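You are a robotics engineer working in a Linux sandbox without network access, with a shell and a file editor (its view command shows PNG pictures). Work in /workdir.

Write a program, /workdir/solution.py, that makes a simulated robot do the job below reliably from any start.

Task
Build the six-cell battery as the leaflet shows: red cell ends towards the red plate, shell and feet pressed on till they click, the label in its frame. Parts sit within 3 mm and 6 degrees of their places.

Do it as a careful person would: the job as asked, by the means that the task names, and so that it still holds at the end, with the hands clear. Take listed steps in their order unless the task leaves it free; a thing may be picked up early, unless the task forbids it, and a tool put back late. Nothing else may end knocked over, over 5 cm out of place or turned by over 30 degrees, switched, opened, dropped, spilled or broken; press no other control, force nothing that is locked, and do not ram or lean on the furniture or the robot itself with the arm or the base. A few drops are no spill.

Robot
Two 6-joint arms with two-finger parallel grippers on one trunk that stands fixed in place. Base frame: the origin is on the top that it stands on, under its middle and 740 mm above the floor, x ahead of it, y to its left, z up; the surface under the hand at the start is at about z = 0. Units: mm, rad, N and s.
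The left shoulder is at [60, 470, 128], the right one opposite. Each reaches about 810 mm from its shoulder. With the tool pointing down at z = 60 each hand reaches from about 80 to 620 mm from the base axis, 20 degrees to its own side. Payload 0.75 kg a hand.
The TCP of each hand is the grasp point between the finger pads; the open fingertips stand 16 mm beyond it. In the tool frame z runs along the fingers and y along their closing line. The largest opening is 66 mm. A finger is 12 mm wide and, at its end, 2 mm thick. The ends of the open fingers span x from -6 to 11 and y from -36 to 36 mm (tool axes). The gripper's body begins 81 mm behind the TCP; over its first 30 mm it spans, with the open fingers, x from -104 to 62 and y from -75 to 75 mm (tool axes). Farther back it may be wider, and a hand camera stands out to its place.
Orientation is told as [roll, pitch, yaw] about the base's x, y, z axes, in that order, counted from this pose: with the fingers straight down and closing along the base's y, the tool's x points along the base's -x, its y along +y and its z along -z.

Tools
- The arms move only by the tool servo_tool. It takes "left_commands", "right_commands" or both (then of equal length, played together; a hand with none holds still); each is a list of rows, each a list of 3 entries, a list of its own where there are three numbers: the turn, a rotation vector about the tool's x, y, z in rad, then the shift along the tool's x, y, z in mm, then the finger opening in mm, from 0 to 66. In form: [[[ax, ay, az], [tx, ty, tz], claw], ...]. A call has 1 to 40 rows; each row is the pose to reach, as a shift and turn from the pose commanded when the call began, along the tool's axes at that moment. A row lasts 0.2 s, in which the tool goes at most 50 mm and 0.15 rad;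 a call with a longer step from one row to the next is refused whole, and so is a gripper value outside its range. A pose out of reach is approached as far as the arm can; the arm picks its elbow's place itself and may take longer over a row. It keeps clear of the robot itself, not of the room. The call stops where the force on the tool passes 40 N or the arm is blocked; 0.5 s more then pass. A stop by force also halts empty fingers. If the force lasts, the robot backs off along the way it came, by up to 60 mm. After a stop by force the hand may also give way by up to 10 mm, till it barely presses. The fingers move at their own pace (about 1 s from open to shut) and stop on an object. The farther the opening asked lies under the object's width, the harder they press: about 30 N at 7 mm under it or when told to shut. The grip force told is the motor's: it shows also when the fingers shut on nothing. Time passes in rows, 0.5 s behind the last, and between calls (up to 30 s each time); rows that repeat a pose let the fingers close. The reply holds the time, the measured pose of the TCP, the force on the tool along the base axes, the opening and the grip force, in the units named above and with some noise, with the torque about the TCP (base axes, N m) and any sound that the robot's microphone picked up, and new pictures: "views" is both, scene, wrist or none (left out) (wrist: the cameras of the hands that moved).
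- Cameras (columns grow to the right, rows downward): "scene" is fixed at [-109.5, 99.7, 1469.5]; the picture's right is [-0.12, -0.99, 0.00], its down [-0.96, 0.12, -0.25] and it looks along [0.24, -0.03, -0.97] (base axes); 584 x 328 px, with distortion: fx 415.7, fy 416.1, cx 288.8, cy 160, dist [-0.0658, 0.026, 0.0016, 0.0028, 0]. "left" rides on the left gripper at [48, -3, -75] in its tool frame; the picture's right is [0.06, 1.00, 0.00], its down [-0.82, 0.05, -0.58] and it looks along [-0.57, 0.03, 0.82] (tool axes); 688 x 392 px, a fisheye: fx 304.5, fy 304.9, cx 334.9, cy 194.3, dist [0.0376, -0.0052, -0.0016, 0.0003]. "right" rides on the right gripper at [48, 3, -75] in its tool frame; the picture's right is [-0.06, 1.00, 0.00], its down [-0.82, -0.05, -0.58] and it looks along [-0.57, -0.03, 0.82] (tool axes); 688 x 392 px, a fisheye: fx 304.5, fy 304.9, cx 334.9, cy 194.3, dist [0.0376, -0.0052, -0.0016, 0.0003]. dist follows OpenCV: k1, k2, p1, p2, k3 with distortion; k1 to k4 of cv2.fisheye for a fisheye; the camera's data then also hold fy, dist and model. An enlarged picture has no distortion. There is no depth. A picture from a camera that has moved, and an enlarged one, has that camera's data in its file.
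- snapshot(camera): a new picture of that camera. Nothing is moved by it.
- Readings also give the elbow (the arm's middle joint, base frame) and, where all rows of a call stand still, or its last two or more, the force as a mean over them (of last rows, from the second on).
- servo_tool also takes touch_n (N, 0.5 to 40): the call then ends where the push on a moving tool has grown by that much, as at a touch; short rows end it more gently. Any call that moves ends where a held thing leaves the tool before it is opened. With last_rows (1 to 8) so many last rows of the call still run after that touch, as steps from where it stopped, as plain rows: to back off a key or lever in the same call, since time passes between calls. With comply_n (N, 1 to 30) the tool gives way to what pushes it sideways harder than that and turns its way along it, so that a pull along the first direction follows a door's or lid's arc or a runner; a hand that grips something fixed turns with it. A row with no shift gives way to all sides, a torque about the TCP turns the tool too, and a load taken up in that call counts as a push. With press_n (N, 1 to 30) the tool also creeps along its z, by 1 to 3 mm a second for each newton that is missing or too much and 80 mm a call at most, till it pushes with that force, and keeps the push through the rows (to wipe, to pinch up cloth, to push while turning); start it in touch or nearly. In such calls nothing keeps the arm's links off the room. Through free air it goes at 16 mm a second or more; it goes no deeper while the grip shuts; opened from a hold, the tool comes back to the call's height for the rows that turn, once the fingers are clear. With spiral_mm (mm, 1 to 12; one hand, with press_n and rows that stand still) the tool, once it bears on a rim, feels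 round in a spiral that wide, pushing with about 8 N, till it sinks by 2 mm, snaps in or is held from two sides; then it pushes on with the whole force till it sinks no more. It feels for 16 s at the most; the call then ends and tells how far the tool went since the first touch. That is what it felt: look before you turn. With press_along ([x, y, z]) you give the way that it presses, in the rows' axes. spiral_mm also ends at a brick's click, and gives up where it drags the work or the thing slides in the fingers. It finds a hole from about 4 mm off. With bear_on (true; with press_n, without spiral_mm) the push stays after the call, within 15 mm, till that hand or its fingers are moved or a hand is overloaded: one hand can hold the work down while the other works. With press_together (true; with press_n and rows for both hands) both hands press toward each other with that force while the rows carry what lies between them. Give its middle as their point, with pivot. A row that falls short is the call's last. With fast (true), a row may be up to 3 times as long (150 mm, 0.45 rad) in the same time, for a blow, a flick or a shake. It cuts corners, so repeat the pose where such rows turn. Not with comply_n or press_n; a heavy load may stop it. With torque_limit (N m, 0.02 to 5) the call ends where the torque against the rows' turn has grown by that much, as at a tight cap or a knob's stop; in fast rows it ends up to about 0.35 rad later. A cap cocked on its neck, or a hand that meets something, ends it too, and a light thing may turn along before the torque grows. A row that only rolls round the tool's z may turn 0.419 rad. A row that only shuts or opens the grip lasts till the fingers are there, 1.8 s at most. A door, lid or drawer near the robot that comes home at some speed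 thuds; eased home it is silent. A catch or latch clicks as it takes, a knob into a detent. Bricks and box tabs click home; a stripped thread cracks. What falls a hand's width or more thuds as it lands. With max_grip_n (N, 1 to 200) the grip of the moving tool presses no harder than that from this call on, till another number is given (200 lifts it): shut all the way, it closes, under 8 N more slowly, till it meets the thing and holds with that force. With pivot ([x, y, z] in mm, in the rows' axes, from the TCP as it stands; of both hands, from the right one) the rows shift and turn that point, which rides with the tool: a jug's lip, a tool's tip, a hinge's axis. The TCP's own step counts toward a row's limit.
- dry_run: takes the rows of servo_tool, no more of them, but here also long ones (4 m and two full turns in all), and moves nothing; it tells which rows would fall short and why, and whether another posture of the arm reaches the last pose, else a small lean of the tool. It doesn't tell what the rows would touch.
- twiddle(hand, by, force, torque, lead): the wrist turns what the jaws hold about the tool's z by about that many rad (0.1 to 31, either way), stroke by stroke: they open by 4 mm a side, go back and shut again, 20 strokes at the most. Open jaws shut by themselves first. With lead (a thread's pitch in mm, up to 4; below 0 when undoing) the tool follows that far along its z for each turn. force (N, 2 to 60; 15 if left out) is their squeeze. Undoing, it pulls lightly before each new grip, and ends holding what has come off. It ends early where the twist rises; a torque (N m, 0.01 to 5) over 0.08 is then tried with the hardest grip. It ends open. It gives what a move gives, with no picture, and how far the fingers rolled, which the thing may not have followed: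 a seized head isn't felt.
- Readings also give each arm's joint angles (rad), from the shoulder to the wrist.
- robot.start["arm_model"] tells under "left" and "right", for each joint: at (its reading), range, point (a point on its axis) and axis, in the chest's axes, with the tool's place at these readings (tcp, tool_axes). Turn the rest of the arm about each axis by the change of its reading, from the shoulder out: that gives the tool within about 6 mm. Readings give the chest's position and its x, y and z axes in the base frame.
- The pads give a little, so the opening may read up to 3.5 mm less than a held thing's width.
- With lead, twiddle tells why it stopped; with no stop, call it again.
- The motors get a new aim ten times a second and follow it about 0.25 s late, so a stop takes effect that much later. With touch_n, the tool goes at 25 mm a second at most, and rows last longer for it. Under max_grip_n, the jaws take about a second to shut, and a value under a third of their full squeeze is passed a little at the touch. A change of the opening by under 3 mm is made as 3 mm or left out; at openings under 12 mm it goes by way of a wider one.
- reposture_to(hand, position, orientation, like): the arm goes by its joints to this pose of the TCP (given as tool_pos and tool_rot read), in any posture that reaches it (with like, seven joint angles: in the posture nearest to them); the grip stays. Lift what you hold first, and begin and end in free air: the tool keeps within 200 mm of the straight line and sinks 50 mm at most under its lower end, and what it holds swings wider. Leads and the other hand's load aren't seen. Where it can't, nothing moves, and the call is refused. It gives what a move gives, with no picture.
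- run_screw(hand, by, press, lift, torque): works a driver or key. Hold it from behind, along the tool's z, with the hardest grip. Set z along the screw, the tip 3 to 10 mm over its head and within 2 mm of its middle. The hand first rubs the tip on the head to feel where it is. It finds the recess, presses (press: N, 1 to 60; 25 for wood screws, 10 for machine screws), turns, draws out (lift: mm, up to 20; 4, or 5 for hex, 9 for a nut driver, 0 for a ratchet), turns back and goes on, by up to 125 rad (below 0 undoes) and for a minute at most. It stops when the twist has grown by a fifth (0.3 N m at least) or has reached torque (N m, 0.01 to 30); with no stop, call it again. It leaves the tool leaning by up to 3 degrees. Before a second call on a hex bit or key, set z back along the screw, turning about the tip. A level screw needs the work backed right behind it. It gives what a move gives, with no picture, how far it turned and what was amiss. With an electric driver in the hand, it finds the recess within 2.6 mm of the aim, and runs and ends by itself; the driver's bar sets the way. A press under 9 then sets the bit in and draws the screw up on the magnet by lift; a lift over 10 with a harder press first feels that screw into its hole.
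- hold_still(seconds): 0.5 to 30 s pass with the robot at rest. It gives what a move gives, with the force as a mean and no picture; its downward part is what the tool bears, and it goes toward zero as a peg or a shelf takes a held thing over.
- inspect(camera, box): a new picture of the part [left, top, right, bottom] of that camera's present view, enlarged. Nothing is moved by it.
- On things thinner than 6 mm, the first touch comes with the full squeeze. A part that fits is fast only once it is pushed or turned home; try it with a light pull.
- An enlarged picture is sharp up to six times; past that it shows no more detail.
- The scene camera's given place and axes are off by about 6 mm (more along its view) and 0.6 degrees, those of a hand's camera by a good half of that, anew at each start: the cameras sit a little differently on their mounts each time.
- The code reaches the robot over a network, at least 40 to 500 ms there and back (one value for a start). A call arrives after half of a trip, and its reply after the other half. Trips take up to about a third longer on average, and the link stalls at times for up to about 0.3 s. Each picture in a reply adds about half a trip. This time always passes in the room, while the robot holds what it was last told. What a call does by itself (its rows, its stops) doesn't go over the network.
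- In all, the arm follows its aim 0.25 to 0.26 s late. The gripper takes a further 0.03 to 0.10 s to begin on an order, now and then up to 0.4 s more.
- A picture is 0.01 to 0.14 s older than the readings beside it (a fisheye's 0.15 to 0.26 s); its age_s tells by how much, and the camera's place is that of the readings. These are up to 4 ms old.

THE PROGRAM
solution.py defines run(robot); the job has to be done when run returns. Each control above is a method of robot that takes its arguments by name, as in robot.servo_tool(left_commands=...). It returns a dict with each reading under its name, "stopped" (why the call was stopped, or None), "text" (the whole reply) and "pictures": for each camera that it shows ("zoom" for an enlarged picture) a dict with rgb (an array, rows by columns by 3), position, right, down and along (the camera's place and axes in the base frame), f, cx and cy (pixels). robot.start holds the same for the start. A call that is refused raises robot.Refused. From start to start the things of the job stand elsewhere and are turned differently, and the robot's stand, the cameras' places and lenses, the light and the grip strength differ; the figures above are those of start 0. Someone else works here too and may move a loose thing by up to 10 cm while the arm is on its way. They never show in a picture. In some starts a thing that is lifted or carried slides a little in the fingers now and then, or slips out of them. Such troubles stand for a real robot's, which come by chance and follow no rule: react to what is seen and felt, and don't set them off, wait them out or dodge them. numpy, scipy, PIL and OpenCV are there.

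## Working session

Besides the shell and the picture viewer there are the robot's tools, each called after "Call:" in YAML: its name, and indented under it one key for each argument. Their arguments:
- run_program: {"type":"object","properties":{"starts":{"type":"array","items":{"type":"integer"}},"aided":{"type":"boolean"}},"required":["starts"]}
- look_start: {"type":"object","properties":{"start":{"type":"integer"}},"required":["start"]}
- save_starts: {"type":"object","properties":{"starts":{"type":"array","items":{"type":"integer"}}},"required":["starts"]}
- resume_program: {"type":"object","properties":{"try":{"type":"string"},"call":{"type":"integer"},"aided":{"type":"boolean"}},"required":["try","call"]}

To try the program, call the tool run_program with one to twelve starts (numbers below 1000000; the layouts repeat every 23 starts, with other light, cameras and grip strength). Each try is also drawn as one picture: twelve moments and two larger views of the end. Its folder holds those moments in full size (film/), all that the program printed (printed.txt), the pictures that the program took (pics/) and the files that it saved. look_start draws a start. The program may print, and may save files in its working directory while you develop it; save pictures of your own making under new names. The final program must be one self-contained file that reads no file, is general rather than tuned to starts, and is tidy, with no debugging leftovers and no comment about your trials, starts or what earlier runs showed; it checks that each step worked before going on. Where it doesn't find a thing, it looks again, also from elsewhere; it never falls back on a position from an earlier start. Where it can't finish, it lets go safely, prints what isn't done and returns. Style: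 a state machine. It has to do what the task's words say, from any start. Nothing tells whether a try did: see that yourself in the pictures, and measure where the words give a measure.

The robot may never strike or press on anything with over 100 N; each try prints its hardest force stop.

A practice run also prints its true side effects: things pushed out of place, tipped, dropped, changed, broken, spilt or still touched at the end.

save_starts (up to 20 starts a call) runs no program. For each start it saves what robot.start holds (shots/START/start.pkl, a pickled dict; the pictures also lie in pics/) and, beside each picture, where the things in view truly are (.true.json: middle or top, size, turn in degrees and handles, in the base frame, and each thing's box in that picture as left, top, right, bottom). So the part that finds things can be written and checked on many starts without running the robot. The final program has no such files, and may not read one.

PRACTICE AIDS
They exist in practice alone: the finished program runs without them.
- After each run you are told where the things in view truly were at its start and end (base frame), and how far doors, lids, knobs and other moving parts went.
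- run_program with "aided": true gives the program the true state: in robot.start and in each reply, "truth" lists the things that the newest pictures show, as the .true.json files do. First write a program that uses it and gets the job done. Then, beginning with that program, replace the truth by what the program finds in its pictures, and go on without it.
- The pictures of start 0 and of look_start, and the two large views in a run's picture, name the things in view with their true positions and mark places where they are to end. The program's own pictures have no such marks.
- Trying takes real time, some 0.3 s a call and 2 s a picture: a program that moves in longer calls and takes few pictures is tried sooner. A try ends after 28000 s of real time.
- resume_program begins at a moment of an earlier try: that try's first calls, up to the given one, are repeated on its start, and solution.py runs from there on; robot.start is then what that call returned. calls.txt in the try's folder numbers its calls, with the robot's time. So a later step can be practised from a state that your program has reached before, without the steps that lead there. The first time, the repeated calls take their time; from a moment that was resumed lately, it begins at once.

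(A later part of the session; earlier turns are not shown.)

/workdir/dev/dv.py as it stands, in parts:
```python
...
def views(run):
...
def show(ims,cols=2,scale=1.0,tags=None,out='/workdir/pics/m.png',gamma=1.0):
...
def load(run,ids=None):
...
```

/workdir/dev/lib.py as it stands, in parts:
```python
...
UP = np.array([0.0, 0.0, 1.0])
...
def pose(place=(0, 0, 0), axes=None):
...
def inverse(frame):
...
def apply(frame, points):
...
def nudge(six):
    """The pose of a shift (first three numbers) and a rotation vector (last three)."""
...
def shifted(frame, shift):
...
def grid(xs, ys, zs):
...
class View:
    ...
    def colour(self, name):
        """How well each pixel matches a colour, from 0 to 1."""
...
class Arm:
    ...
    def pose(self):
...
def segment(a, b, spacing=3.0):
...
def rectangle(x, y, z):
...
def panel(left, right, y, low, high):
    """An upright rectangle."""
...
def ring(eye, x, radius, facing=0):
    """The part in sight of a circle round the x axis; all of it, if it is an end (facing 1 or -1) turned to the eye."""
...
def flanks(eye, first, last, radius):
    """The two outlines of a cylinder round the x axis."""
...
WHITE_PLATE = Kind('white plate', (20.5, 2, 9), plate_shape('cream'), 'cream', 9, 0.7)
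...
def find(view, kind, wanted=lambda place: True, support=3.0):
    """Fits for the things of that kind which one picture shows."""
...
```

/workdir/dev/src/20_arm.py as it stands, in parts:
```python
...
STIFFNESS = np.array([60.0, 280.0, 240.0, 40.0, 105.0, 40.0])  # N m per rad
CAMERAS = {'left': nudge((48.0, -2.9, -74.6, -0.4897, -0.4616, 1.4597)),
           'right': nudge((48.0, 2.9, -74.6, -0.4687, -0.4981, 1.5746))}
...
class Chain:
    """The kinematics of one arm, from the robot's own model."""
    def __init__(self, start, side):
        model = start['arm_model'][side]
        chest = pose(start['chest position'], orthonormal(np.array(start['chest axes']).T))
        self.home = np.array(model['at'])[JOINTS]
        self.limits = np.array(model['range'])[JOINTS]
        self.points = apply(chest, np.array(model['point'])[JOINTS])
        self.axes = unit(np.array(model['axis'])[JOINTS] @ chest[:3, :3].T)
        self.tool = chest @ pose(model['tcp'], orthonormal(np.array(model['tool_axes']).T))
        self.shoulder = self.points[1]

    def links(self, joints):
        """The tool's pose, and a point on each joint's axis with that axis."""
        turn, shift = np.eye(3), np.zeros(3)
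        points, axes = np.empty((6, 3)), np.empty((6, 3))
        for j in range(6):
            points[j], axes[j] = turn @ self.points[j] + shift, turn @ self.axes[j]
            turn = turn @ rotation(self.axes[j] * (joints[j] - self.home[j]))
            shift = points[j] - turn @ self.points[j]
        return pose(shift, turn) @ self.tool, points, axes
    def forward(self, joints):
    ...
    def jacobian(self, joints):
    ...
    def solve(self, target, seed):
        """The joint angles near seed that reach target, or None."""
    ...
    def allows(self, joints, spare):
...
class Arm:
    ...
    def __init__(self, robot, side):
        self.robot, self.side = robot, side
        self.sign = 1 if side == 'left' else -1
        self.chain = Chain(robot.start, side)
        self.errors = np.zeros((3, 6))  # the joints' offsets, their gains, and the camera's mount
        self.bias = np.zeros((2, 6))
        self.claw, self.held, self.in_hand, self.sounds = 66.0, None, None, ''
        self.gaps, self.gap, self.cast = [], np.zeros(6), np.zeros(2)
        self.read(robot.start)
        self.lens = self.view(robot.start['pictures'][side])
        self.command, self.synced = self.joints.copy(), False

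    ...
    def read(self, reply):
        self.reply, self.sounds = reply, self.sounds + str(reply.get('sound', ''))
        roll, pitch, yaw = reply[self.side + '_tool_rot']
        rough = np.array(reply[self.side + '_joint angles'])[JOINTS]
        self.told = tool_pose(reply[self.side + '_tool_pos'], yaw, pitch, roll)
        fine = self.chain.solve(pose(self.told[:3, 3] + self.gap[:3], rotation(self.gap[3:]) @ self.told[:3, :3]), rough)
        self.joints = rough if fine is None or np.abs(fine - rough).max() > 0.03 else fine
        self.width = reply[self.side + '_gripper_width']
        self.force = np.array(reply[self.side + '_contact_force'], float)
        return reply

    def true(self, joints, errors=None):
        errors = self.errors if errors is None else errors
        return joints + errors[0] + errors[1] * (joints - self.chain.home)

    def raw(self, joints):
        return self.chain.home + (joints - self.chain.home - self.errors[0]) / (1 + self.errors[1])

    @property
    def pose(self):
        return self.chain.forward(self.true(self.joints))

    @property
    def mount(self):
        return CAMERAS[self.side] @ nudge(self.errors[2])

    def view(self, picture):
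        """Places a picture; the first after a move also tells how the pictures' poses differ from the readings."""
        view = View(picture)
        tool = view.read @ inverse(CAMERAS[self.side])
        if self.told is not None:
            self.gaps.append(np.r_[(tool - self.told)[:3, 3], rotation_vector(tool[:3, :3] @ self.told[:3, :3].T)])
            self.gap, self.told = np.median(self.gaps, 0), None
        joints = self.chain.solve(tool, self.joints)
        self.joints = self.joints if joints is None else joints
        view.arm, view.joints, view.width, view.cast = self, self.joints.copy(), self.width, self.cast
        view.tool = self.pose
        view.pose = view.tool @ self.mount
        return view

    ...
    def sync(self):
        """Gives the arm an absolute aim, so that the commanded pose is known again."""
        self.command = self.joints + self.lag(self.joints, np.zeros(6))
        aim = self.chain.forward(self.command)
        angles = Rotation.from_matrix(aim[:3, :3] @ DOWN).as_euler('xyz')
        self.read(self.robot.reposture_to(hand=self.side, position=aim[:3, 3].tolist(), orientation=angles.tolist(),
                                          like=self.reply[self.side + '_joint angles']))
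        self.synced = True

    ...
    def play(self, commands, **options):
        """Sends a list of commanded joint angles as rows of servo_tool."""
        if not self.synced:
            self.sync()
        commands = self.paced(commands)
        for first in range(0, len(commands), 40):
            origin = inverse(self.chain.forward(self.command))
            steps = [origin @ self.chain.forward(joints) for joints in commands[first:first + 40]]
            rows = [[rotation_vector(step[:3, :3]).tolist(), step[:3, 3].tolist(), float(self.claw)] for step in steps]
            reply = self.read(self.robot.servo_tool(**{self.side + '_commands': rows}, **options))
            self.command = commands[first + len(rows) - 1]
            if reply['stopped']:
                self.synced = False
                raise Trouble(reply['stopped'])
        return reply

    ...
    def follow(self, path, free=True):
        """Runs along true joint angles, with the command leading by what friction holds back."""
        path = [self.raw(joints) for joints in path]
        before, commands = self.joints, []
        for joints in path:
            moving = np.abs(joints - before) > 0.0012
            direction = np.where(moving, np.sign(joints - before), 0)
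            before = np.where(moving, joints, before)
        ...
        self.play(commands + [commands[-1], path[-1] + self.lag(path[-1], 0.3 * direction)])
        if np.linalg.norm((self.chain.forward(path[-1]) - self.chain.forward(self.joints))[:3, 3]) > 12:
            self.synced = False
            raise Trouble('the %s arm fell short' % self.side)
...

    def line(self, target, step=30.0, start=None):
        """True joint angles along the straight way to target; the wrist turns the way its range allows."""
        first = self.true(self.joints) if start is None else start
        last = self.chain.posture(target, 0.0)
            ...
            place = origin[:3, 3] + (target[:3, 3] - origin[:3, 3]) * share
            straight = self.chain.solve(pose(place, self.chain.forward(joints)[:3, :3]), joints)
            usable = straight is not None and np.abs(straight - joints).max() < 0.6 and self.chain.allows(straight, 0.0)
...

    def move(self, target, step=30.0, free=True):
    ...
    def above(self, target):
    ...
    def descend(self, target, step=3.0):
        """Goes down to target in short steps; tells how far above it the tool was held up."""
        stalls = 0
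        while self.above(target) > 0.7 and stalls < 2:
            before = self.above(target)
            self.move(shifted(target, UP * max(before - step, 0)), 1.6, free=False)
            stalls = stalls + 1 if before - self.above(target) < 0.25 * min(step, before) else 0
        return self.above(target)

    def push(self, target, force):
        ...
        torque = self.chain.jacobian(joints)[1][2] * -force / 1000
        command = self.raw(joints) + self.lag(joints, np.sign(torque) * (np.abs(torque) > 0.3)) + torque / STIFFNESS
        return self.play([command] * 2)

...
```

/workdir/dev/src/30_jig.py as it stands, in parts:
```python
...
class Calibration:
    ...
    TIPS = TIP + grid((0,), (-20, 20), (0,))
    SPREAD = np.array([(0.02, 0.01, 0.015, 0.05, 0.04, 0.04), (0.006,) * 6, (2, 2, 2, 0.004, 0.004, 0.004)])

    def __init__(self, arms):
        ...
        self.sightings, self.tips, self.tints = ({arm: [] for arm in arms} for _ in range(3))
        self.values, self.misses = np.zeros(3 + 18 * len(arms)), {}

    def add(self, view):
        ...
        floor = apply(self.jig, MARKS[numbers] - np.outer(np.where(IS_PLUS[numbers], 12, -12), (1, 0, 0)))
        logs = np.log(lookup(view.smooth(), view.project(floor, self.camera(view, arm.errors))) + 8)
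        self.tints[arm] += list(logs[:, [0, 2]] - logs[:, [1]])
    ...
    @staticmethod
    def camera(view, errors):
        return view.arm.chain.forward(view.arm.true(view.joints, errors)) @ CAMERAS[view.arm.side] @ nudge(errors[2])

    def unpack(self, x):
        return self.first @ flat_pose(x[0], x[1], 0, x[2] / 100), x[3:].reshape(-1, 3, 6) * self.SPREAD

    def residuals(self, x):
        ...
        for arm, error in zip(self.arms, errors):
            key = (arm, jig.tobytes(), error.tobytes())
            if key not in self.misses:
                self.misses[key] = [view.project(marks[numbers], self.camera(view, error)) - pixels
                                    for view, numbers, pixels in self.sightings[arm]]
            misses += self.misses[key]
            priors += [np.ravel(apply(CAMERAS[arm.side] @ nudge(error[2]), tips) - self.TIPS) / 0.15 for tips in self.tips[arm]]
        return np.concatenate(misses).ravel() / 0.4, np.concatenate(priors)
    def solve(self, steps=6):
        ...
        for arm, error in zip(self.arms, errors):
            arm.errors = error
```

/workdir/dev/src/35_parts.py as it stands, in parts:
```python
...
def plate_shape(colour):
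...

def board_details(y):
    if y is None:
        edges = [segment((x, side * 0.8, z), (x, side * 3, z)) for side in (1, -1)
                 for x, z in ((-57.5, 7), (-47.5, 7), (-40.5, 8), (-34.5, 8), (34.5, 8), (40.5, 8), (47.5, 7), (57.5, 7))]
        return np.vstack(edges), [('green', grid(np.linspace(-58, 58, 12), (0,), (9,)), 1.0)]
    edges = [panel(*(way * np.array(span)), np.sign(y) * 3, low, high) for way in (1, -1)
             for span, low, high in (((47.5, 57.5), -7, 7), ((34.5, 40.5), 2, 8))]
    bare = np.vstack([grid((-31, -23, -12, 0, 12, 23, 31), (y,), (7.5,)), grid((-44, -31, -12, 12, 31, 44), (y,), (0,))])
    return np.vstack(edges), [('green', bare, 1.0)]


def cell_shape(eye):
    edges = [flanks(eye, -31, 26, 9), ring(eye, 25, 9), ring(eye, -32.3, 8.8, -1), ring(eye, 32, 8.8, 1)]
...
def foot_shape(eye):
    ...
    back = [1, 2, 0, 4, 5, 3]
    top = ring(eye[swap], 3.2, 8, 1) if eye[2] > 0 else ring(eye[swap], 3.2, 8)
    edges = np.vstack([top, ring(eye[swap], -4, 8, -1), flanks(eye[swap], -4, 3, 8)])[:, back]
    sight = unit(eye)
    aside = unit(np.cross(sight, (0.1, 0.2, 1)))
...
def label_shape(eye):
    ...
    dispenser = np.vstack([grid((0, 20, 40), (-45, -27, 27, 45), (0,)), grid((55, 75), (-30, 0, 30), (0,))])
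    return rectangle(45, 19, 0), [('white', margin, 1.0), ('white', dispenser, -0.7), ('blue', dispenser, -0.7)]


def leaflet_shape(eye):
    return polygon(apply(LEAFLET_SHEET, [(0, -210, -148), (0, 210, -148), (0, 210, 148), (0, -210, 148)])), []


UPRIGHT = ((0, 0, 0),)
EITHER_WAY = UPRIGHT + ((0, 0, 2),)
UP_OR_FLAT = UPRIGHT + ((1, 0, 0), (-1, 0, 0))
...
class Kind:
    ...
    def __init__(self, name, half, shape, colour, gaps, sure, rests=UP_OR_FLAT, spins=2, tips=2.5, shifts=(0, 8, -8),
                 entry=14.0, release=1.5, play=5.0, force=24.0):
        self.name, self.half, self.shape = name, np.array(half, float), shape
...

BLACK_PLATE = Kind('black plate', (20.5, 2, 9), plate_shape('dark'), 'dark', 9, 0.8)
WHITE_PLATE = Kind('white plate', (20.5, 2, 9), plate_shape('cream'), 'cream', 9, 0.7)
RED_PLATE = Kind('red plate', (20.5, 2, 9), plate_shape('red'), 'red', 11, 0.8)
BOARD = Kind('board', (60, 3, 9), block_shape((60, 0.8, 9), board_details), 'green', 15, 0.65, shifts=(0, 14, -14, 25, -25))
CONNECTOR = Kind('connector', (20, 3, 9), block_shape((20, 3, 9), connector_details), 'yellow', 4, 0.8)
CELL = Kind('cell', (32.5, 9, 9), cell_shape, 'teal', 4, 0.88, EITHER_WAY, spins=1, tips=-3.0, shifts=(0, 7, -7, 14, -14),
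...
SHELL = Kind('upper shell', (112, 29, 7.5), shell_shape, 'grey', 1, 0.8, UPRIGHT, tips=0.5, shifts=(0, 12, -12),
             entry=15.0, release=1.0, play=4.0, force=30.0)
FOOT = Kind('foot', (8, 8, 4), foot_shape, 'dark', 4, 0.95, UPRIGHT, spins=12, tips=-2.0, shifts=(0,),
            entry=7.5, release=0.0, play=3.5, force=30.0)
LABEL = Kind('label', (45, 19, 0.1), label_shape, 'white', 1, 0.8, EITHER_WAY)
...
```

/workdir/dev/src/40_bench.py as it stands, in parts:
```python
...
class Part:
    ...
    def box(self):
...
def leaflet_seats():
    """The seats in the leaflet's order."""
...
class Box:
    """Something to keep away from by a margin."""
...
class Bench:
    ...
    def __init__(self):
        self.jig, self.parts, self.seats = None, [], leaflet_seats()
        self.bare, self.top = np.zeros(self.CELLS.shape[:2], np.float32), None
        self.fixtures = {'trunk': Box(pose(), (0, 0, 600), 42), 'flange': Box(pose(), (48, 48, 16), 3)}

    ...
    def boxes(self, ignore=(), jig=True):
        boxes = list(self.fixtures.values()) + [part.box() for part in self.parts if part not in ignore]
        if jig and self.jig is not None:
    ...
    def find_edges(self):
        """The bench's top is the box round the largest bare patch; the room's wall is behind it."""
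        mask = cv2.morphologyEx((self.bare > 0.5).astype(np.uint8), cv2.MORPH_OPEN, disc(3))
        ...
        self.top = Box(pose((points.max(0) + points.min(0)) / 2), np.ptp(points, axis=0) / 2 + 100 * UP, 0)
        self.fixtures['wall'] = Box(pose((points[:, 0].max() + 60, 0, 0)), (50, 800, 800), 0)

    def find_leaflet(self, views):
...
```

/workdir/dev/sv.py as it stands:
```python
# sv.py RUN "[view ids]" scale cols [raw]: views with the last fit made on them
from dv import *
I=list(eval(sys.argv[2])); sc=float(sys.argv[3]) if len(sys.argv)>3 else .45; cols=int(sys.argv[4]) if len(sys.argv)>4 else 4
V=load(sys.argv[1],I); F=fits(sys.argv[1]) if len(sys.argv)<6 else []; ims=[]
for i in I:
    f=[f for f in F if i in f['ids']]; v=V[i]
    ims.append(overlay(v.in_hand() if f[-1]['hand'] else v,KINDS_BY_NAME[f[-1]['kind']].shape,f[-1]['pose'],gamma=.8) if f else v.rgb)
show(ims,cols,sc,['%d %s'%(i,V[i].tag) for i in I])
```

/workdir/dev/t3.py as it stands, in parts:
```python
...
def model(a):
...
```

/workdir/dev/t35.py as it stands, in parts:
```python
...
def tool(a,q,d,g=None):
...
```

```bash
cd /workdir; grep -B4 -A3 "descend .* 10.7\]" runs/023_start0/log.txt | cut -c1-200; grep -B12 "#198 t407" runs/023_start9/log.txt | cut -c1-200; OMP_NUM_THREADS=1 python3 dev/sv.py 023_start9 "[53,54,55,56,57,58]" .7 3
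```

```text
    fit check v[118, 119] 1.06 (0.63 0.86) moved [-0.3 -0. 0.1 0. 1.3 0.2] each ['1.03', '1.10'] vs truth [2.1 -7.7 0.1] tilt 56
#649 t1233 cpu60 press cell [-70. -15.]
    grip l 12 -> 12.0
    settle l [0.8 0.1 1.4 0.1 -0. 0.2] #651
    descend [1.3 -0.9 10.7] F [-0.6 1.3 -1.7] #655
    push 7 [-0.8 4.4 0. ] F [0.3 -1.6 2.3] #656
#657 t1248 cpu61 fetch upper shell [0. 0.5]
    plan right 0.2 at [434.8 -383. 11.2] hold [0. 0. 0.5] lean 0.00 roll 0.00 
      new keys {'2.94 times; it has an f, cx and cy of its own': ''}
    fit measure_load v[53] 1.03 (0.64 0.80) moved [0.8 0.1 -1. -0. -0.8 -0. ]
    settle l [0. -0.1 0.3 -0. 0.1 -0.2] #162
    descend [0.3 -0.2 13. ] F [-2.9 9.5 -2.2] #164
    fit measure_load v[54] 1.01 (0.62 0.79) moved [0.6 0. -0.7 0. -1. -0. ]
    settle l [0.3 0.4 -1.3 0.2 0.1 -0. ] #172
    descend [0.5 0.2 6. ] F [-4. 11.4 -1.9] #179
      new keys {'3.01 times; it has an f, cx and cy of its own': ''}
    fit measure_load v[55] 0.96 (0.61 0.72) moved [-0.2 0. -0.2 -0. 5. -0. ]
    settle l [0.5 -1.1 1.4 -0.1 0. -0.3] #189
    descend [1. 0.1 3.5] F [0.7 0.7 1.3] #196
    grip l 13 -> 12.7
#198 t407 cpu27 check white plate [-35. -4.]
```

View /workdir/pics/m.png

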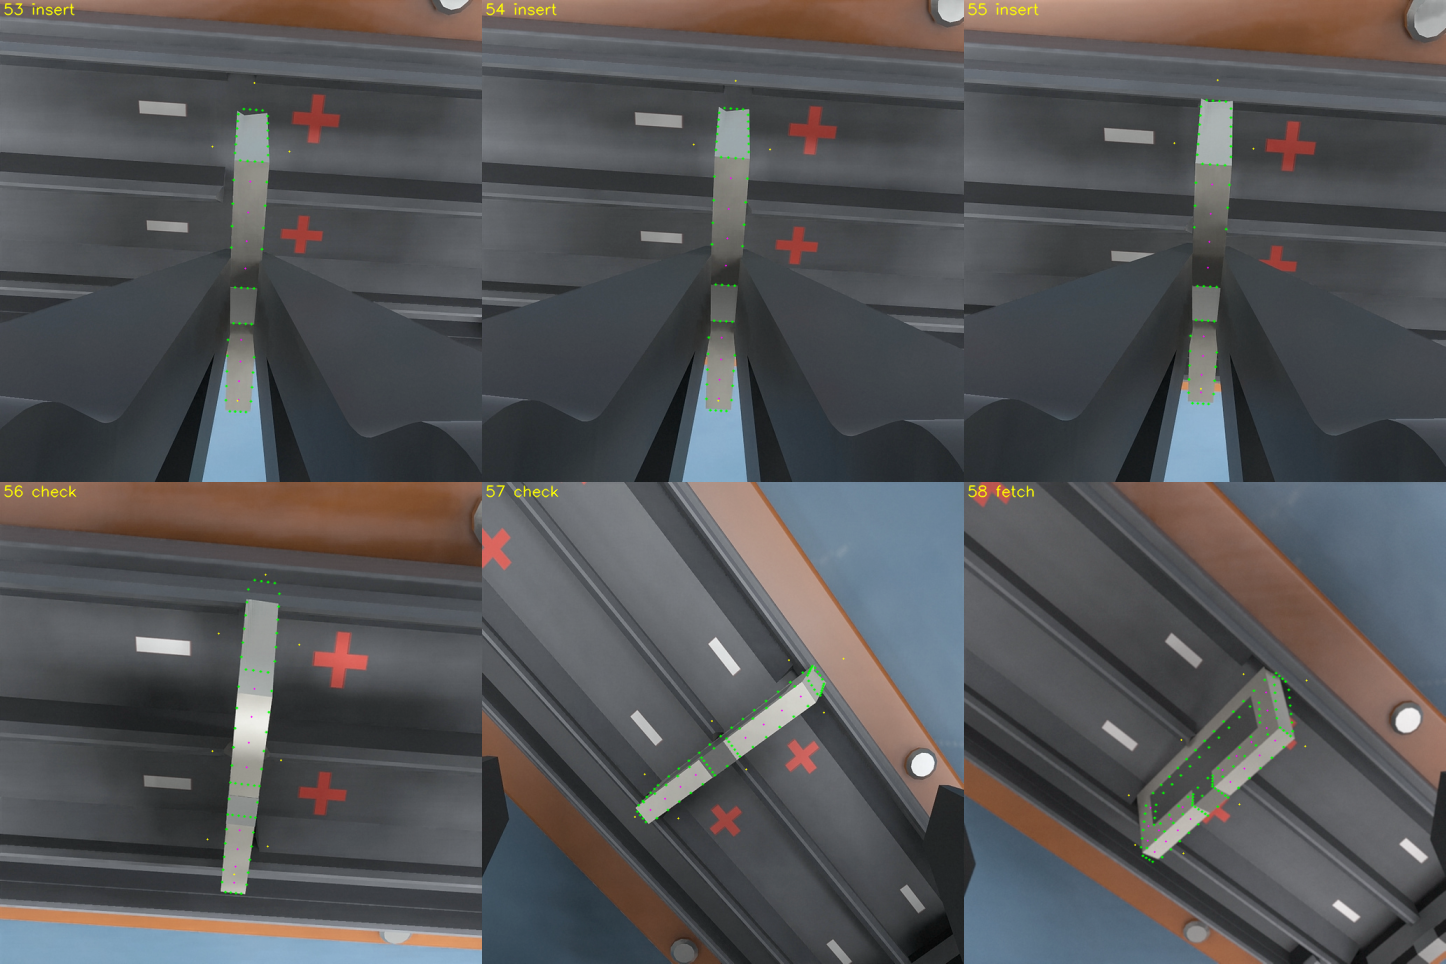

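```bash
cd /workdir; cat dev/exp/e7.py; cat dev/t24.py; ls runs/019_start11 runs/019_start11/pics | head -40; cat runs/019_start11/printed.txt | cut -c1-200 | tail -20
```

```text
def side_pose(P, p, depth, flip):
    z = np.array([np.cos(p), 0, -np.sin(p)]); y = flip * np.array([np.sin(p), 0, np.cos(p)])
    return P @ pose((-45 + depth, 0, 0), np.array([np.cross(y, z), y, z]).T) @ pose(-TIP)
def run(robot):
    (L, R), cal = quick_calibration(robot)
    t = [t for t in robot.start['truth'] if 'label' in t['name']][0]
    P = flat_pose(*t['centre'], np.radians(t['yaw'] + 90)); a = L
    for y, yaw in ((330, 0), (430, 0)):
        a.move(tool_pose((400, y, 230), yaw, -.5)); keep(a.zoom((190, 0, 500, 310)), 'leaflet')
    a.move(tool_pose(apply(P, (-20, 0, 80)), yaw_of(P)))
    v = zoom_at(a, corners(LABEL, P)); f = Fit(LABEL.shape, [v], P, (4, 4, 3, .02, .02, .05)).run(); keep(v, 'high', kind='label', fit=f.pose)
    print('high', round(f.score, 2), six(inverse(P) @ f.pose)); P = flat_pose(*f.pose[:3, 3], yaw_of(f.pose))
    p = np.radians(20); flip = 1
    R.move(tool_pose((440, -50, 110), 1.57, -.35, 0))
    def both(tag):
        keep(zoom_at(a, corners(LABEL, a.pose @ H), 15), tag); keep(zoom_at(R, corners(LABEL, a.pose @ H), 25), tag + ' R')
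    G = side_pose(P, p, 12, flip); H = inverse(G) @ P
    print(a.chain.posture(G), a.chain.posture(side_pose(P, p, 12, -1)))
    a.move(shifted(G, (-40, 0, 70))); a.move(shifted(G, (-30, 0, 5))); a.settle(shifted(G, (-30, 0, 5)))
    v = zoom_at(a, corners(LABEL, P)); f = Fit(LABEL.shape, [v], P, (3, 3, 3, .01, .01, .01)).run(); keep(v, 'near', kind='label', fit=f.pose)
    print('near', round(f.score, 2), six(inverse(P) @ f.pose)); P = flat_pose(*f.pose[:3, 3], yaw_of(f.pose)); G = side_pose(P, p, 12, flip)
    a.grip(24); a.move(G, step=5); a.settle(G); both('open')
    r = a.grip(0); print(a.width, r['left_grasp_force'], a.force); both('shut')
    for d in ((0, 0, 8), (-5, 0, 20), (-15, 0, 40), (-30, 0, 70)):
        r = a.move(shifted(G, d), step=3); print(a.width, a.force, r['stopped'], [t for t in robot.snapshot(camera='left')['truth'] if 'label' in t['name']]); both(str(d))
# offline planning on the true layouts
from dv import *
import time
ALL=pickle.load(open('layouts.pkl','rb'))
W={'cell':CELL,'black':BLACK_PLATE,'white':WHITE_PLATE,'red':RED_PLATE,'protection':BOARD,'connector':CONNECTOR,'foot':FOOT,'upper':SHELL,'label':LABEL}
def jig_y(n):
    P=np.array([t['centre'] for t in ALL[n] if 'plate' in t['name']]); return min((-100,-50,0,50,100),key=lambda y:abs(P[:,1].mean()-290-y))
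def world(n):
    F=Fake(n); F.Refused=KeyError; J=Job(F); B=J.bench; y0=jig_y(n); B.jig=flat_pose(275,y0,0,-np.pi/2); B.bare[:]=1; B.find_edges()
    lf=flat_pose(480,357+y0,0,0); B.fixtures['leaflet']=Box(lf @ LEAFLET_SHEET @ pose((5, 0, 0)), (5, 210, 149), 8); B.fixtures['stand']=Box(lf @ pose((100, 0, 0)), (95, 210, 16), 3)
    for t in ALL[n]:
        k=[W[w] for w in W if w in t['name'].split()]
        if not k: continue
        k=k[0]; P=flat_pose(*t['centre'],np.radians(t['yaw']+(90 if k in PLATES or k is LABEL else 0)))
        if k is BOARD and t['tilt']>45 and t['tilt']<135: P=P@pose(axes=rotation((np.pi/2,0,0)))
        if k is SHELL: P[2,3]-=2.5
        B.parts.append(Part(k,P,1.2))
        if k is LABEL: B.note_dispenser(P)
    B.bare[np.abs(B.CELLS[...,:2]-(305,y0+290)).max(-1)<125]=0; B.bare[np.abs(B.CELLS[...,:2]-(305,y0-300)).max(-1)<130]=0
    return J
if __name__=='__main__':
  for n in map(int,sys.argv[1:]):
    J=world(n); B=J.bench; out=[]; t=time.time()
    while J.choose()==J.fetch:
        p=J.part; s=''
        for k in range(4):
            PL=Planner(B,J.arms,p,J.seat); plan=PL.best(p.pose,J.arms)
            if plan.arm is None: s+='UNREACHABLE'; break
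            lean=np.arccos(min(1,abs(plan.hold[2,2]))); roll=np.arccos(min(1,plan.turn[2,2])); room=B.clearance(p.pose@plan.turn@plan.hold,thickness(p.kind,plan.hold)+8,B.boxes([p]))
            s+=plan.arm.side[0]+('(%.0f l%.1f r%.1f room%.0f)'%(plan.cost,lean,roll,room) if (plan.cost%9>4.5 or room<0 or plan.cost>14) else '')
            if p.toppled: s+='H'; break
            if plan.goal is not None:
                room=B.clearance(plan.goal@pose(p.kind.release*UP)@plan.hold,thickness(p.kind,plan.hold)+5,PL.round_seat); s+='[seat room %.0f]'%room if room<-1.5 else ''
                break
            f=PL.resting_place(plan.arm,plan.hold)
            if f is None: s+='NOSPOT'; break
            p.pose=f
        out.append(p.kind.name[:3]+':'+s); p.seat,J.seat.part,p.pose=J.seat,p,B.goal(J.seat)
    print(n,jig_y(n),' '.join(out),'%.0fs'%(time.time()-t))
runs/019_start11:
calls.txt
film
film.png
pics
printed.txt
solution.py
views.pkl

runs/019_start11/pics:
000_left.json
000_left.png
000_right.json
000_right.png
000_scene.json
000_scene.png
007_right.json
007_right.png
010_right.json
010_right.png
012_right.json
012_right.png
015_right.json
015_right.png
017_right.json
017_right.png
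020_right.json
020_right.png
022_right.json
022_right.png
026_left.json
026_left.png
028_left.json
028_left.png
031_left.json
031_left.png
033_left.json
033_left.png
036_left.json
036_left.png
jig [275.76 100.23   0.  ] -89.79107506274313 n 15 med 0.15384730196981167 rms 0.2576498150104824
high 1.02 [ 1.45  0.25  0.41  0.14 -0.25  0.11]
[ 1.1   0.48  1.9  -1.68  0.98  0.75] [ 1.09  0.47  1.93 -1.7   0.97 -2.37]
near 1.19 [-1.99 -1.13  1.07 -0.06 -0.69 -0.28]
0.0 30.0 [-1.1  3.   6.2]
0.0 [ 0.9 -2.9 -2.7] None [{'name': 'rating label', 'centre': [474.0, 108.0, 82.0], 'size': [38.0, 90.0, 0.0], 'yaw': -92.0, 'tilt': 4, 'foot_top_z': [75.0, 88.0]}]
0.0 [ 1.  -1.  -1.2] None [{'name': 'rating label', 'centre': [468.0, 112.0, 87.0], 'size': [38.0, 90.0, 0.0], 'yaw': -92.0, 'tilt': 16, 'foot_top_z': [75.0, 100.0]}]
0.0 [ 0.2 -0.6 -1.5] None [{'name': 'rating label', 'centre': [454.0, 110.0, 100.0], 'size': [38.0, 90.0, 0.0], 'yaw': -92.0, 'tilt': 28, 'foot_top_z': [80.0, 120.0]}]
0.0 [-0.3  2.  -2.2] None [{'name': 'rating label', 'centre': [440.0, 110.0, 131.0], 'size': [38.0, 90.0, 0.0], 'yaw': -92.0, 'tilt': 28, 'foot_top_z': [111.0, 151.0]}]
```

```bash
cd /workdir; cat > dev/t40.py <<'E'
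from dv import *
V=[v for v in views('019_start11') if v.tag not in('cal','fingers','leaflet')]
print([v.tag for v in V])
S=[v for v in V if v.tag in('high','near','open','shut','(0, 0, 8)','(0, 0, 8) R','(-30, 0, 70)','(-30, 0, 70) R')]
show([v.rgb for v in S],4,.6,[v.tag for v in S])
E
cd dev; python3 t40.py
```

```text
['high', 'near', 'open', 'open R', 'shut', 'shut R', '(0, 0, 8)', '(0, 0, 8) R', '(-5, 0, 20)', '(-5, 0, 20) R', '(-15, 0, 40)', '(-15, 0, 40) R', '(-30, 0, 70)', '(-30, 0, 70) R']
```

View /workdir/pics/m.png

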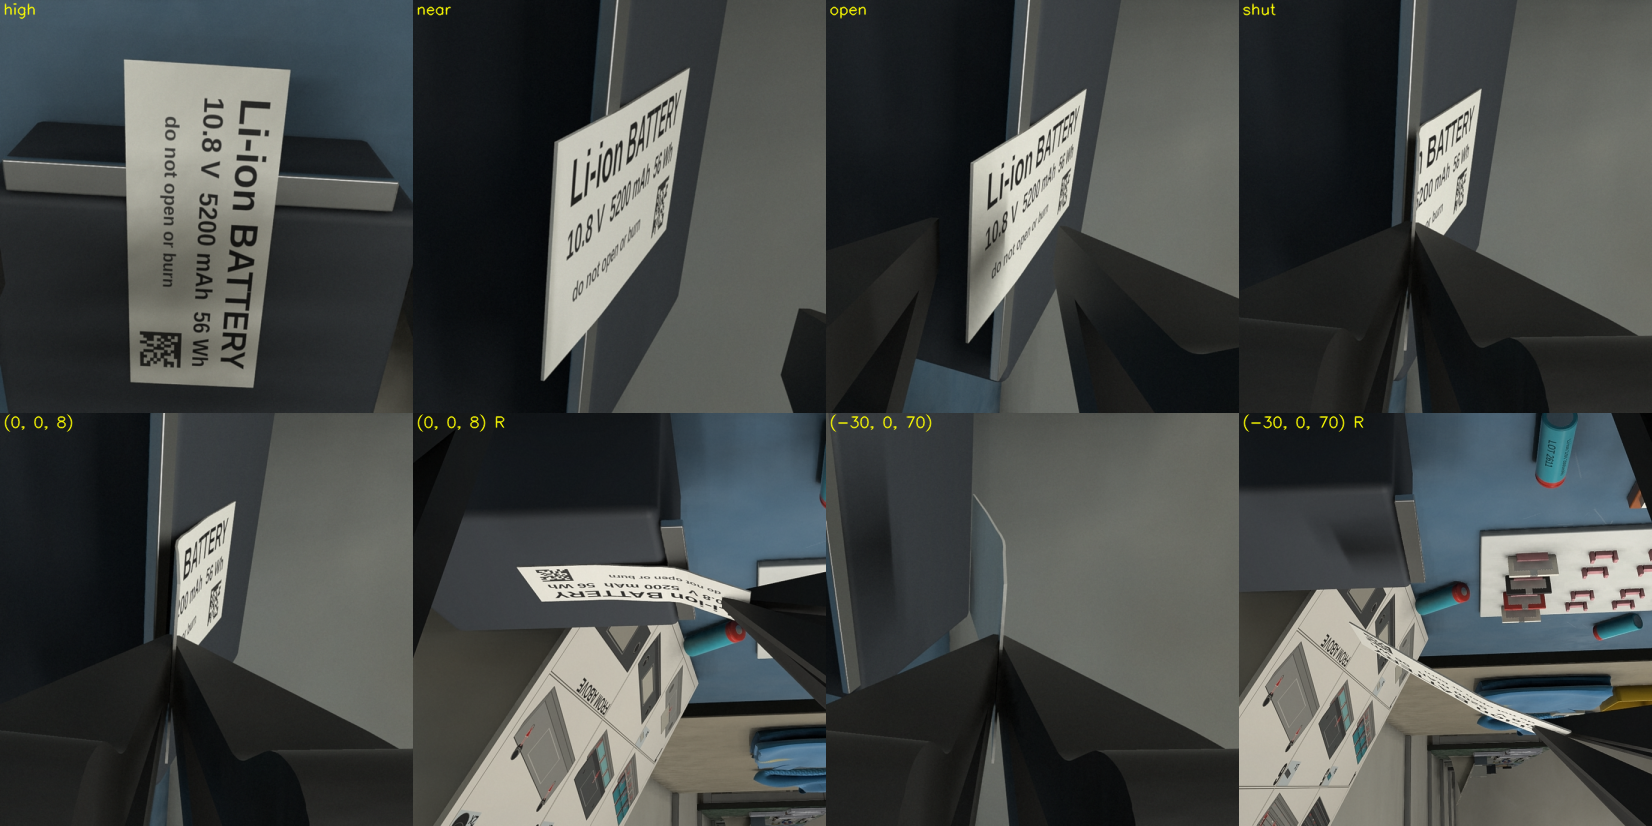

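```bash
cd /workdir; cat > dev/t41.py <<'E'
from dv import *
V=load('023_start9',range(45,75)); S=[v for v in V.values() if v.tag=='search'][:6]; ims=[]
for v in S:
    F=find(v,WHITE_PLATE); print(v.id,v.tool[:3,3].round(),[(round(f.score,2),f.pose[:3,3].round().tolist()) for f in F])
    ims+=[v.rgb,(v.colour('cream')*255).astype(np.uint8)]
print([t['centre'] for t in S[0].truth if 'plate' in t['name']])
show(ims[:8],4,.58)
E
cd dev; OMP_NUM_THREADS=1 python3 t41.py
```

```text
49 [319. 215. 202.] [(np.float64(0.62), [375.0, 114.0, 14.0]), (np.float64(1.07), [377.0, 266.0, 12.0]), (np.float64(0.18), [409.0, 293.0, 4.0]), (np.float64(0.18), [409.0, 127.0, 4.0]), (np.float64(0.12), [412.0, 166.0, 12.0]), (np.float64(0.18), [409.0, 244.0, 3.0]), (np.float64(0.22), [484.0, 357.0, 4.0]), (np.float64(0.65), [551.0, 191.0, 12.0]), (np.float64(0.57), [561.0, 352.0, 9.0]), (np.float64(0.48), [568.0, 369.0, 8.0])]
50 [361. 158. 206.] [(np.float64(0.22), [480.0, 141.0, 13.0]), (np.float64(0.43), [494.0, 170.0, 7.0]), (np.float64(0.96), [375.0, 266.0, 12.0]), (np.float64(0.55), [547.0, 368.0, 9.0])]
63 [317. 217. 203.] [(np.float64(0.42), [373.0, 115.0, 13.0]), (np.float64(0.12), [409.0, 296.0, 11.0]), (np.float64(0.17), [408.0, 129.0, 4.0]), (np.float64(0.64), [555.0, 191.0, 9.0]), (np.float64(0.47), [561.0, 351.0, 8.0]), (np.float64(0.44), [568.0, 368.0, 8.0])]
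64 [361. 158. 205.] [(np.float64(0.21), [477.0, 140.0, 11.0]), (np.float64(0.44), [494.0, 169.0, 7.0]), (np.float64(0.64), [546.0, 367.0, 6.0])]
65 [319. 222. 203.] [(np.float64(0.62), [376.0, 114.0, 12.0]), (np.float64(0.29), [409.0, 290.0, 3.0]), (np.float64(0.22), [409.0, 139.0, 3.0]), (np.float64(0.65), [555.0, 190.0, 9.0]), (np.float64(0.61), [562.0, 351.0, 8.0]), (np.float64(0.5), [568.0, 368.0, 8.0])]
66 [360. 164. 205.] [(np.float64(0.22), [481.0, 150.0, 12.0]), (np.float64(0.38), [487.0, 174.0, 11.0]), (np.float64(0.63), [547.0, 368.0, 6.0])]
[[377.0, 265.0, 15.0], [377.0, 115.0, 15.0], [377.0, 215.0, 15.0]]
```

View /workdir/pics/m.png

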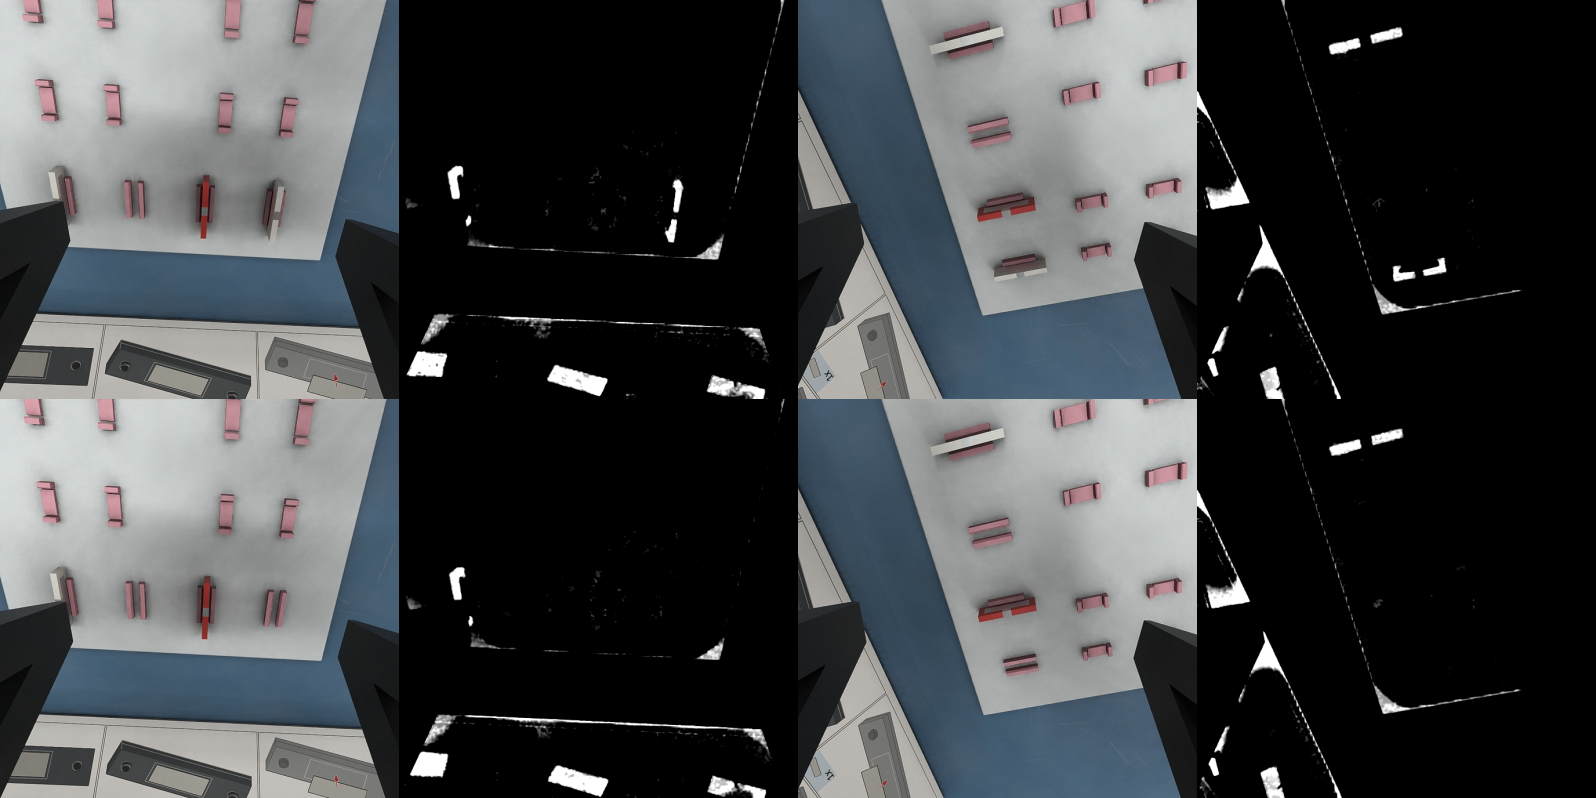

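```bash
cd /workdir; cp -r dev/src dev/src_v023; python3 - <<'E'
import re
def sub(path, pairs):
    s=open(path).read()
    for a,b in pairs:
        assert s.count(a)==1,(path,a,s.count(a))
        s=s.replace(a,b)
    open(path,'w').write(s)
sub('dev/src/20_arm.py',[
("""        self.shoulder = self.points[1]

""","""        self.shoulder = self.points[1]

    def corrected(self, offsets, shift):
        \"\"\"The chain whose joints truly stand that much further than they read, and which is shifted as a whole.\"\"\"
        other = copy.copy(self)
        other.home, other.points, other.tool = self.home - offsets, self.points + shift, shifted(self.tool, shift)
        other.shoulder = other.points[1]
        return other

"""),
("""        self.chain = Chain(robot.start, side)
        self.errors = np.zeros((3, 6))  # the joints' offsets, their gains, and the camera's mount
        self.bias""","""        self.model = Chain(robot.start, side)
        self.chain, self.mount = self.model, CAMERAS[side]
        self.bias"""),
("self.sounds + str(reply.get('sound', ''))","self.sounds + str(reply.get('heard', ''))"),
("fine = self.chain.solve(pose(self.told","fine = self.model.solve(pose(self.told"),
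("""    def true(self, joints, errors=None):
        errors = self.errors if errors is None else errors
        return joints + errors[0] + errors[1] * (joints - self.chain.home)

    def raw(self, joints):
        return self.chain.home + (joints - self.chain.home - self.errors[0]) / (1 + self.errors[1])

    @property
    def pose(self):
        return self.chain.forward(self.true(self.joints))

    @property
    def mount(self):
        return CAMERAS[self.side] @ nudge(self.errors[2])
""","""    @property
    def pose(self):
        return self.chain.forward(self.joints)
"""),
("joints = self.chain.solve(tool, self.joints)","joints = self.model.solve(tool, self.joints)"),
("aim = self.chain.forward(self.command)","aim = self.model.forward(self.command)"),
("origin = inverse(self.chain.forward(self.command))\n            steps = [origin @ self.chain.forward(joints)","origin = inverse(self.model.forward(self.command))\n            steps = [origin @ self.model.forward(joints)"),
("""        \"\"\"Runs along true joint angles, with the command leading by what friction holds back.\"\"\"
        path = [self.raw(joints) for joints in path]
""","""        \"\"\"Runs along joint angles, with the command leading by what friction holds back.\"\"\"
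"""),
("""        if np.linalg.norm((self.chain.forward(path[-1]) - self.chain.forward(self.joints))[:3, 3]) > 12:""",
 """        if np.linalg.norm((self.chain.forward(path[-1]) - self.pose)[:3, 3]) > 18:"""),
("\"\"\"True joint angles along the straight way to target; the wrist turns the way its range allows.\"\"\"\n        first = self.true(self.joints) if start is None else start",
 "\"\"\"Joint angles along the way to target, straight or else round the shoulder.\"\"\"\n        first = self.joints if start is None else start"),
("def line(self, target, step=30.0, start=None):","def line(self, target, step=30.0, start=None, arc=False):"),
("straight = self.chain.solve(pose(place, self.chain.forward(joints)[:3, :3]), joints)","straight = None if arc else self.chain.solve(pose(place, self.chain.forward(joints)[:3, :3]), joints)"),
("""        \"\"\"Goes down to target in short steps; tells how far above it the tool was held up.\"\"\"
        stalls = 0
        while self.above(target) > 0.7 and stalls < 2:
            before = self.above(target)
            self.move(shifted(target, UP * max(before - step, 0)), 1.6, free=False)
            stalls = stalls + 1 if before - self.above(target) < 0.25 * min(step, before) else 0
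        return self.above(target)
""","""        \"\"\"Goes down to target in short steps, urging a little where it stalls; tells how far above it the tool was held up.\"\"\"
        give, urge = np.sum(self.chain.jacobian(self.joints)[1][2] ** 2 / STIFFNESS) / 1000, 0.0
        while self.above(target) > 0.7 and urge <= 6:
            before = self.above(target)
            self.move(shifted(target, UP * (max(before - step, 0) - urge * give)), 1.6, free=False)
            urge = urge + 2 if before - self.above(target) < 0.25 * min(step, before) else urge // 2
        return self.above(target)
"""),
("command = self.raw(joints) + self.lag","command = joints + self.lag"),
])
sub('dev/src/30_jig.py',[
("""    \"\"\"Finds the joints' errors, the cameras' mounts and the jig's pose from sightings of the marks and the fingers.\"\"\"""",
 """    \"\"\"Finds the arms' errors and the jig's pose from sightings of the marks and of the fingers.\"\"\""""),
("    SPREAD = np.array([(0.02, 0.01, 0.015, 0.05, 0.04, 0.04), (0.006,) * 6, (2, 2, 2, 0.004, 0.004, 0.004)])",
 "    # An arm's errors: the offsets of its joints, the shift of its base, and the shift and turn of its camera.\n    SPREAD = np.r_[0.02, 0.01, 0.015, 0.05, 0.04, 0.04, 4, 4, 2, 2, 2, 2, 0.004, 0.004, 0.004]"),
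("np.zeros(3 + 18 * len(arms))","np.zeros(3 + len(self.SPREAD) * len(arms))"),
("self.camera(view, arm.errors)","arm.chain.forward(view.joints) @ arm.mount"),
("""    def camera(view, errors):
        return view.arm.chain.forward(view.arm.true(view.joints, errors)) @ CAMERAS[view.arm.side] @ nudge(errors[2])
""","""    def corrected(arm, errors):
        return arm.model.corrected(errors[:6], errors[6:9]), CAMERAS[arm.side] @ nudge(errors[9:])
"""),
("x[3:].reshape(-1, 3, 6) * self.SPREAD","x[3:].reshape(len(self.arms), -1) * self.SPREAD"),
("""            key = (arm, jig.tobytes(), error.tobytes())
""","""            key, (chain, mount) = (arm, jig.tobytes(), error.tobytes()), self.corrected(arm, error)
"""),
("self.camera(view, error))","chain.forward(view.joints) @ mount)"),
("apply(CAMERAS[arm.side] @ nudge(error[2]), tips)","apply(mount, tips)"),
("            arm.errors = error","            arm.chain, arm.mount = self.corrected(arm, error)"),
])
s=open('dev/src/35_parts.py').read()
a=s.index('def board_details'); b=s.index('def cell_shape')
s=s[:a]+'''def board_details(y):
    chips = [(-7, 7, -5.5, 3.5)] + [(way * left, way * right, low, high) for way in (1, -1) for left, right, low, high in
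                                    ((47, 57, -7, 7), (34, 40, 2, 8), (17, 27, -6.5, 0.5))]
    if y is None:
        edges = [segment((x, side * 0.8, high), (x, side * 2.9, high)) for side in (1, -1) for *ends, _, high in chips for x in ends]
        return np.vstack(edges), [('green', grid(np.linspace(-58, 58, 12), (0,), (9,)), 1.0)]
    edges = [panel(left, right, np.sign(y) * 2.9, low, high) for left, right, low, high in chips]
    bare = np.vstack([grid((-31, -23, -12, 0, 12, 23, 31), (y,), (7.5,)), grid((-44, -31, -12, 12, 31, 44), (y,), (0,))])
    return np.vstack(edges), [('green', bare, 1.0)]


'''+s[b:]
open('dev/src/35_parts.py','w').write(s)
sub('dev/src/35_parts.py',[
("""    top = ring(eye[swap], 3.2, 8, 1) if eye[2] > 0 else ring(eye[swap], 3.2, 8)
    edges = np.vstack([top, ring(eye[swap], -4, 8, -1), flanks(eye[swap], -4, 3, 8)])[:, back]
""","""    rings = [ring(eye[swap], *circle) for circle in ((4, 6.8, 1), (2.7, 8, 1), (-4, 8, -1))]
    edges = np.vstack(rings + [flanks(eye[swap], -4, 2.7, 8)])[:, back]
"""),
("entry=14.0, release=1.5, play=5.0, force=24.0):","entry=14.0, release=1.5, play=2.0, force=24.0):"),
("plate_shape('dark'), 'dark', 9, 0.8","plate_shape('dark'), 'dark', 11, 0.8"),
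("plate_shape('cream'), 'cream', 9, 0.7","plate_shape('cream'), 'cream', 12, 0.7"),
("plate_shape('red'), 'red', 11, 0.8","plate_shape('red'), 'red', 12, 0.8"),
("connector_details), 'yellow', 4, 0.8)","connector_details), 'yellow', 4, 0.8, play=5.0, force=32.0)"),
("play=4.0, force=30.0)","play=4.0, force=36.0)"),
("play=3.5, force=30.0)","play=3.5, force=36.0)"),
("""    return rectangle(45, 19, 0), [('white', margin, 1.0), ('white', dispenser, -0.7), ('blue', dispenser, -0.7)]
""","""    return rectangle(45, 19, 0), [('white', margin, 1.0), ('white', dispenser, -0.7), ('blue', dispenser, -0.7)]


def flap_shape(eye):
    \"\"\"The label beyond the crease that the fingers make in it.\"\"\"
    sides = [segment((CREASE, y, 0), (45, y, 0)) for y in (-19, 19)]
    margin = np.vstack([grid((42.5,), (-14, 0, 14), (0,)), grid(np.linspace(-15, 35, 6), (-17.5, 17.5), (0,))])
    return np.vstack(sides + [segment((45, -19, 0), (45, 19, 0))] * 2), [('white', margin, 1.0)]
"""),
("UPRIGHT = ((0, 0, 0),)\n","CREASE = -22.5\nUPRIGHT = ((0, 0, 0),)\n"),
])
sub('dev/src/40_bench.py',[
("""        self.jig, self.parts, self.seats = None, [], leaflet_seats()
""","""        self.jig, self.parts, self.seats = None, [], leaflet_seats()
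        self.walls, self.snags = [], []
"""),
("""        boxes = list(self.fixtures.values()) + [part.box()""","""        boxes = list(self.fixtures.values()) + self.walls + self.snags + [part.box()"""),
("the room's wall is behind it.","the room's walls are behind it and on its right."),
("""        self.fixtures['wall'] = Box(pose((points[:, 0].max() + 60, 0, 0)), (50, 800, 800), 0)
""","""        self.walls = [Box(pose((points[:, 0].max() + 110, 0, 0)), (100, 900, 900), 0),
                      Box(pose((0, points[:, 1].min() - 150, 0)), (900, 100, 900), 0)]
"""),
])
E
grep -n "fixtures" dev/src/*.py | cut -c1-170
```

```text
dev/src/40_bench.py:75:        self.fixtures = {'trunk': Box(pose(), (0, 0, 600), 42), 'flange': Box(pose(), (48, 48, 16), 3)}
dev/src/40_bench.py:79:        self.fixtures[arm.side + ' plate'] = Box(foot, (92, 92, 20), 5)
dev/src/40_bench.py:80:        self.fixtures[arm.side + ' base'] = Box(foot, (0, 0, 135), 100)
dev/src/40_bench.py:96:        return self.top.clearance(place) < 0 and all(box.clearance(place) + box.margin > 3 for box in self.fixtures.values())
dev/src/40_bench.py:99:        boxes = list(self.fixtures.values()) + self.walls + self.snags + [part.box() for part in self.parts if part not in ignore]
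dev/src/40_bench.py:140:            self.fixtures['leaflet'] = Box(fit.pose @ LEAFLET_SHEET @ pose((5, 0, 0)), (5, 210, 149), 8)
dev/src/40_bench.py:141:            self.fixtures['stand'] = Box(fit.pose @ pose((100, 0, 0)), (95, 210, 16), 3)
dev/src/40_bench.py:146:        self.fixtures['dispenser'] = Box(level @ pose((36, 0, 0)), (54, 58, DISPENSER_TOP), 4)
dev/src/40_bench.py:147:        self.fixtures['peel bar'] = Box(level @ pose((-18, 0, DISPENSER_TOP - 3)), (5, 50, 3), 1.5)
dev/src/60_job.py:252:            tool = next((tool for tool in tools if arm.cost(tool, 0, list(self.bench.fixtures.values())) < 1), None)
```

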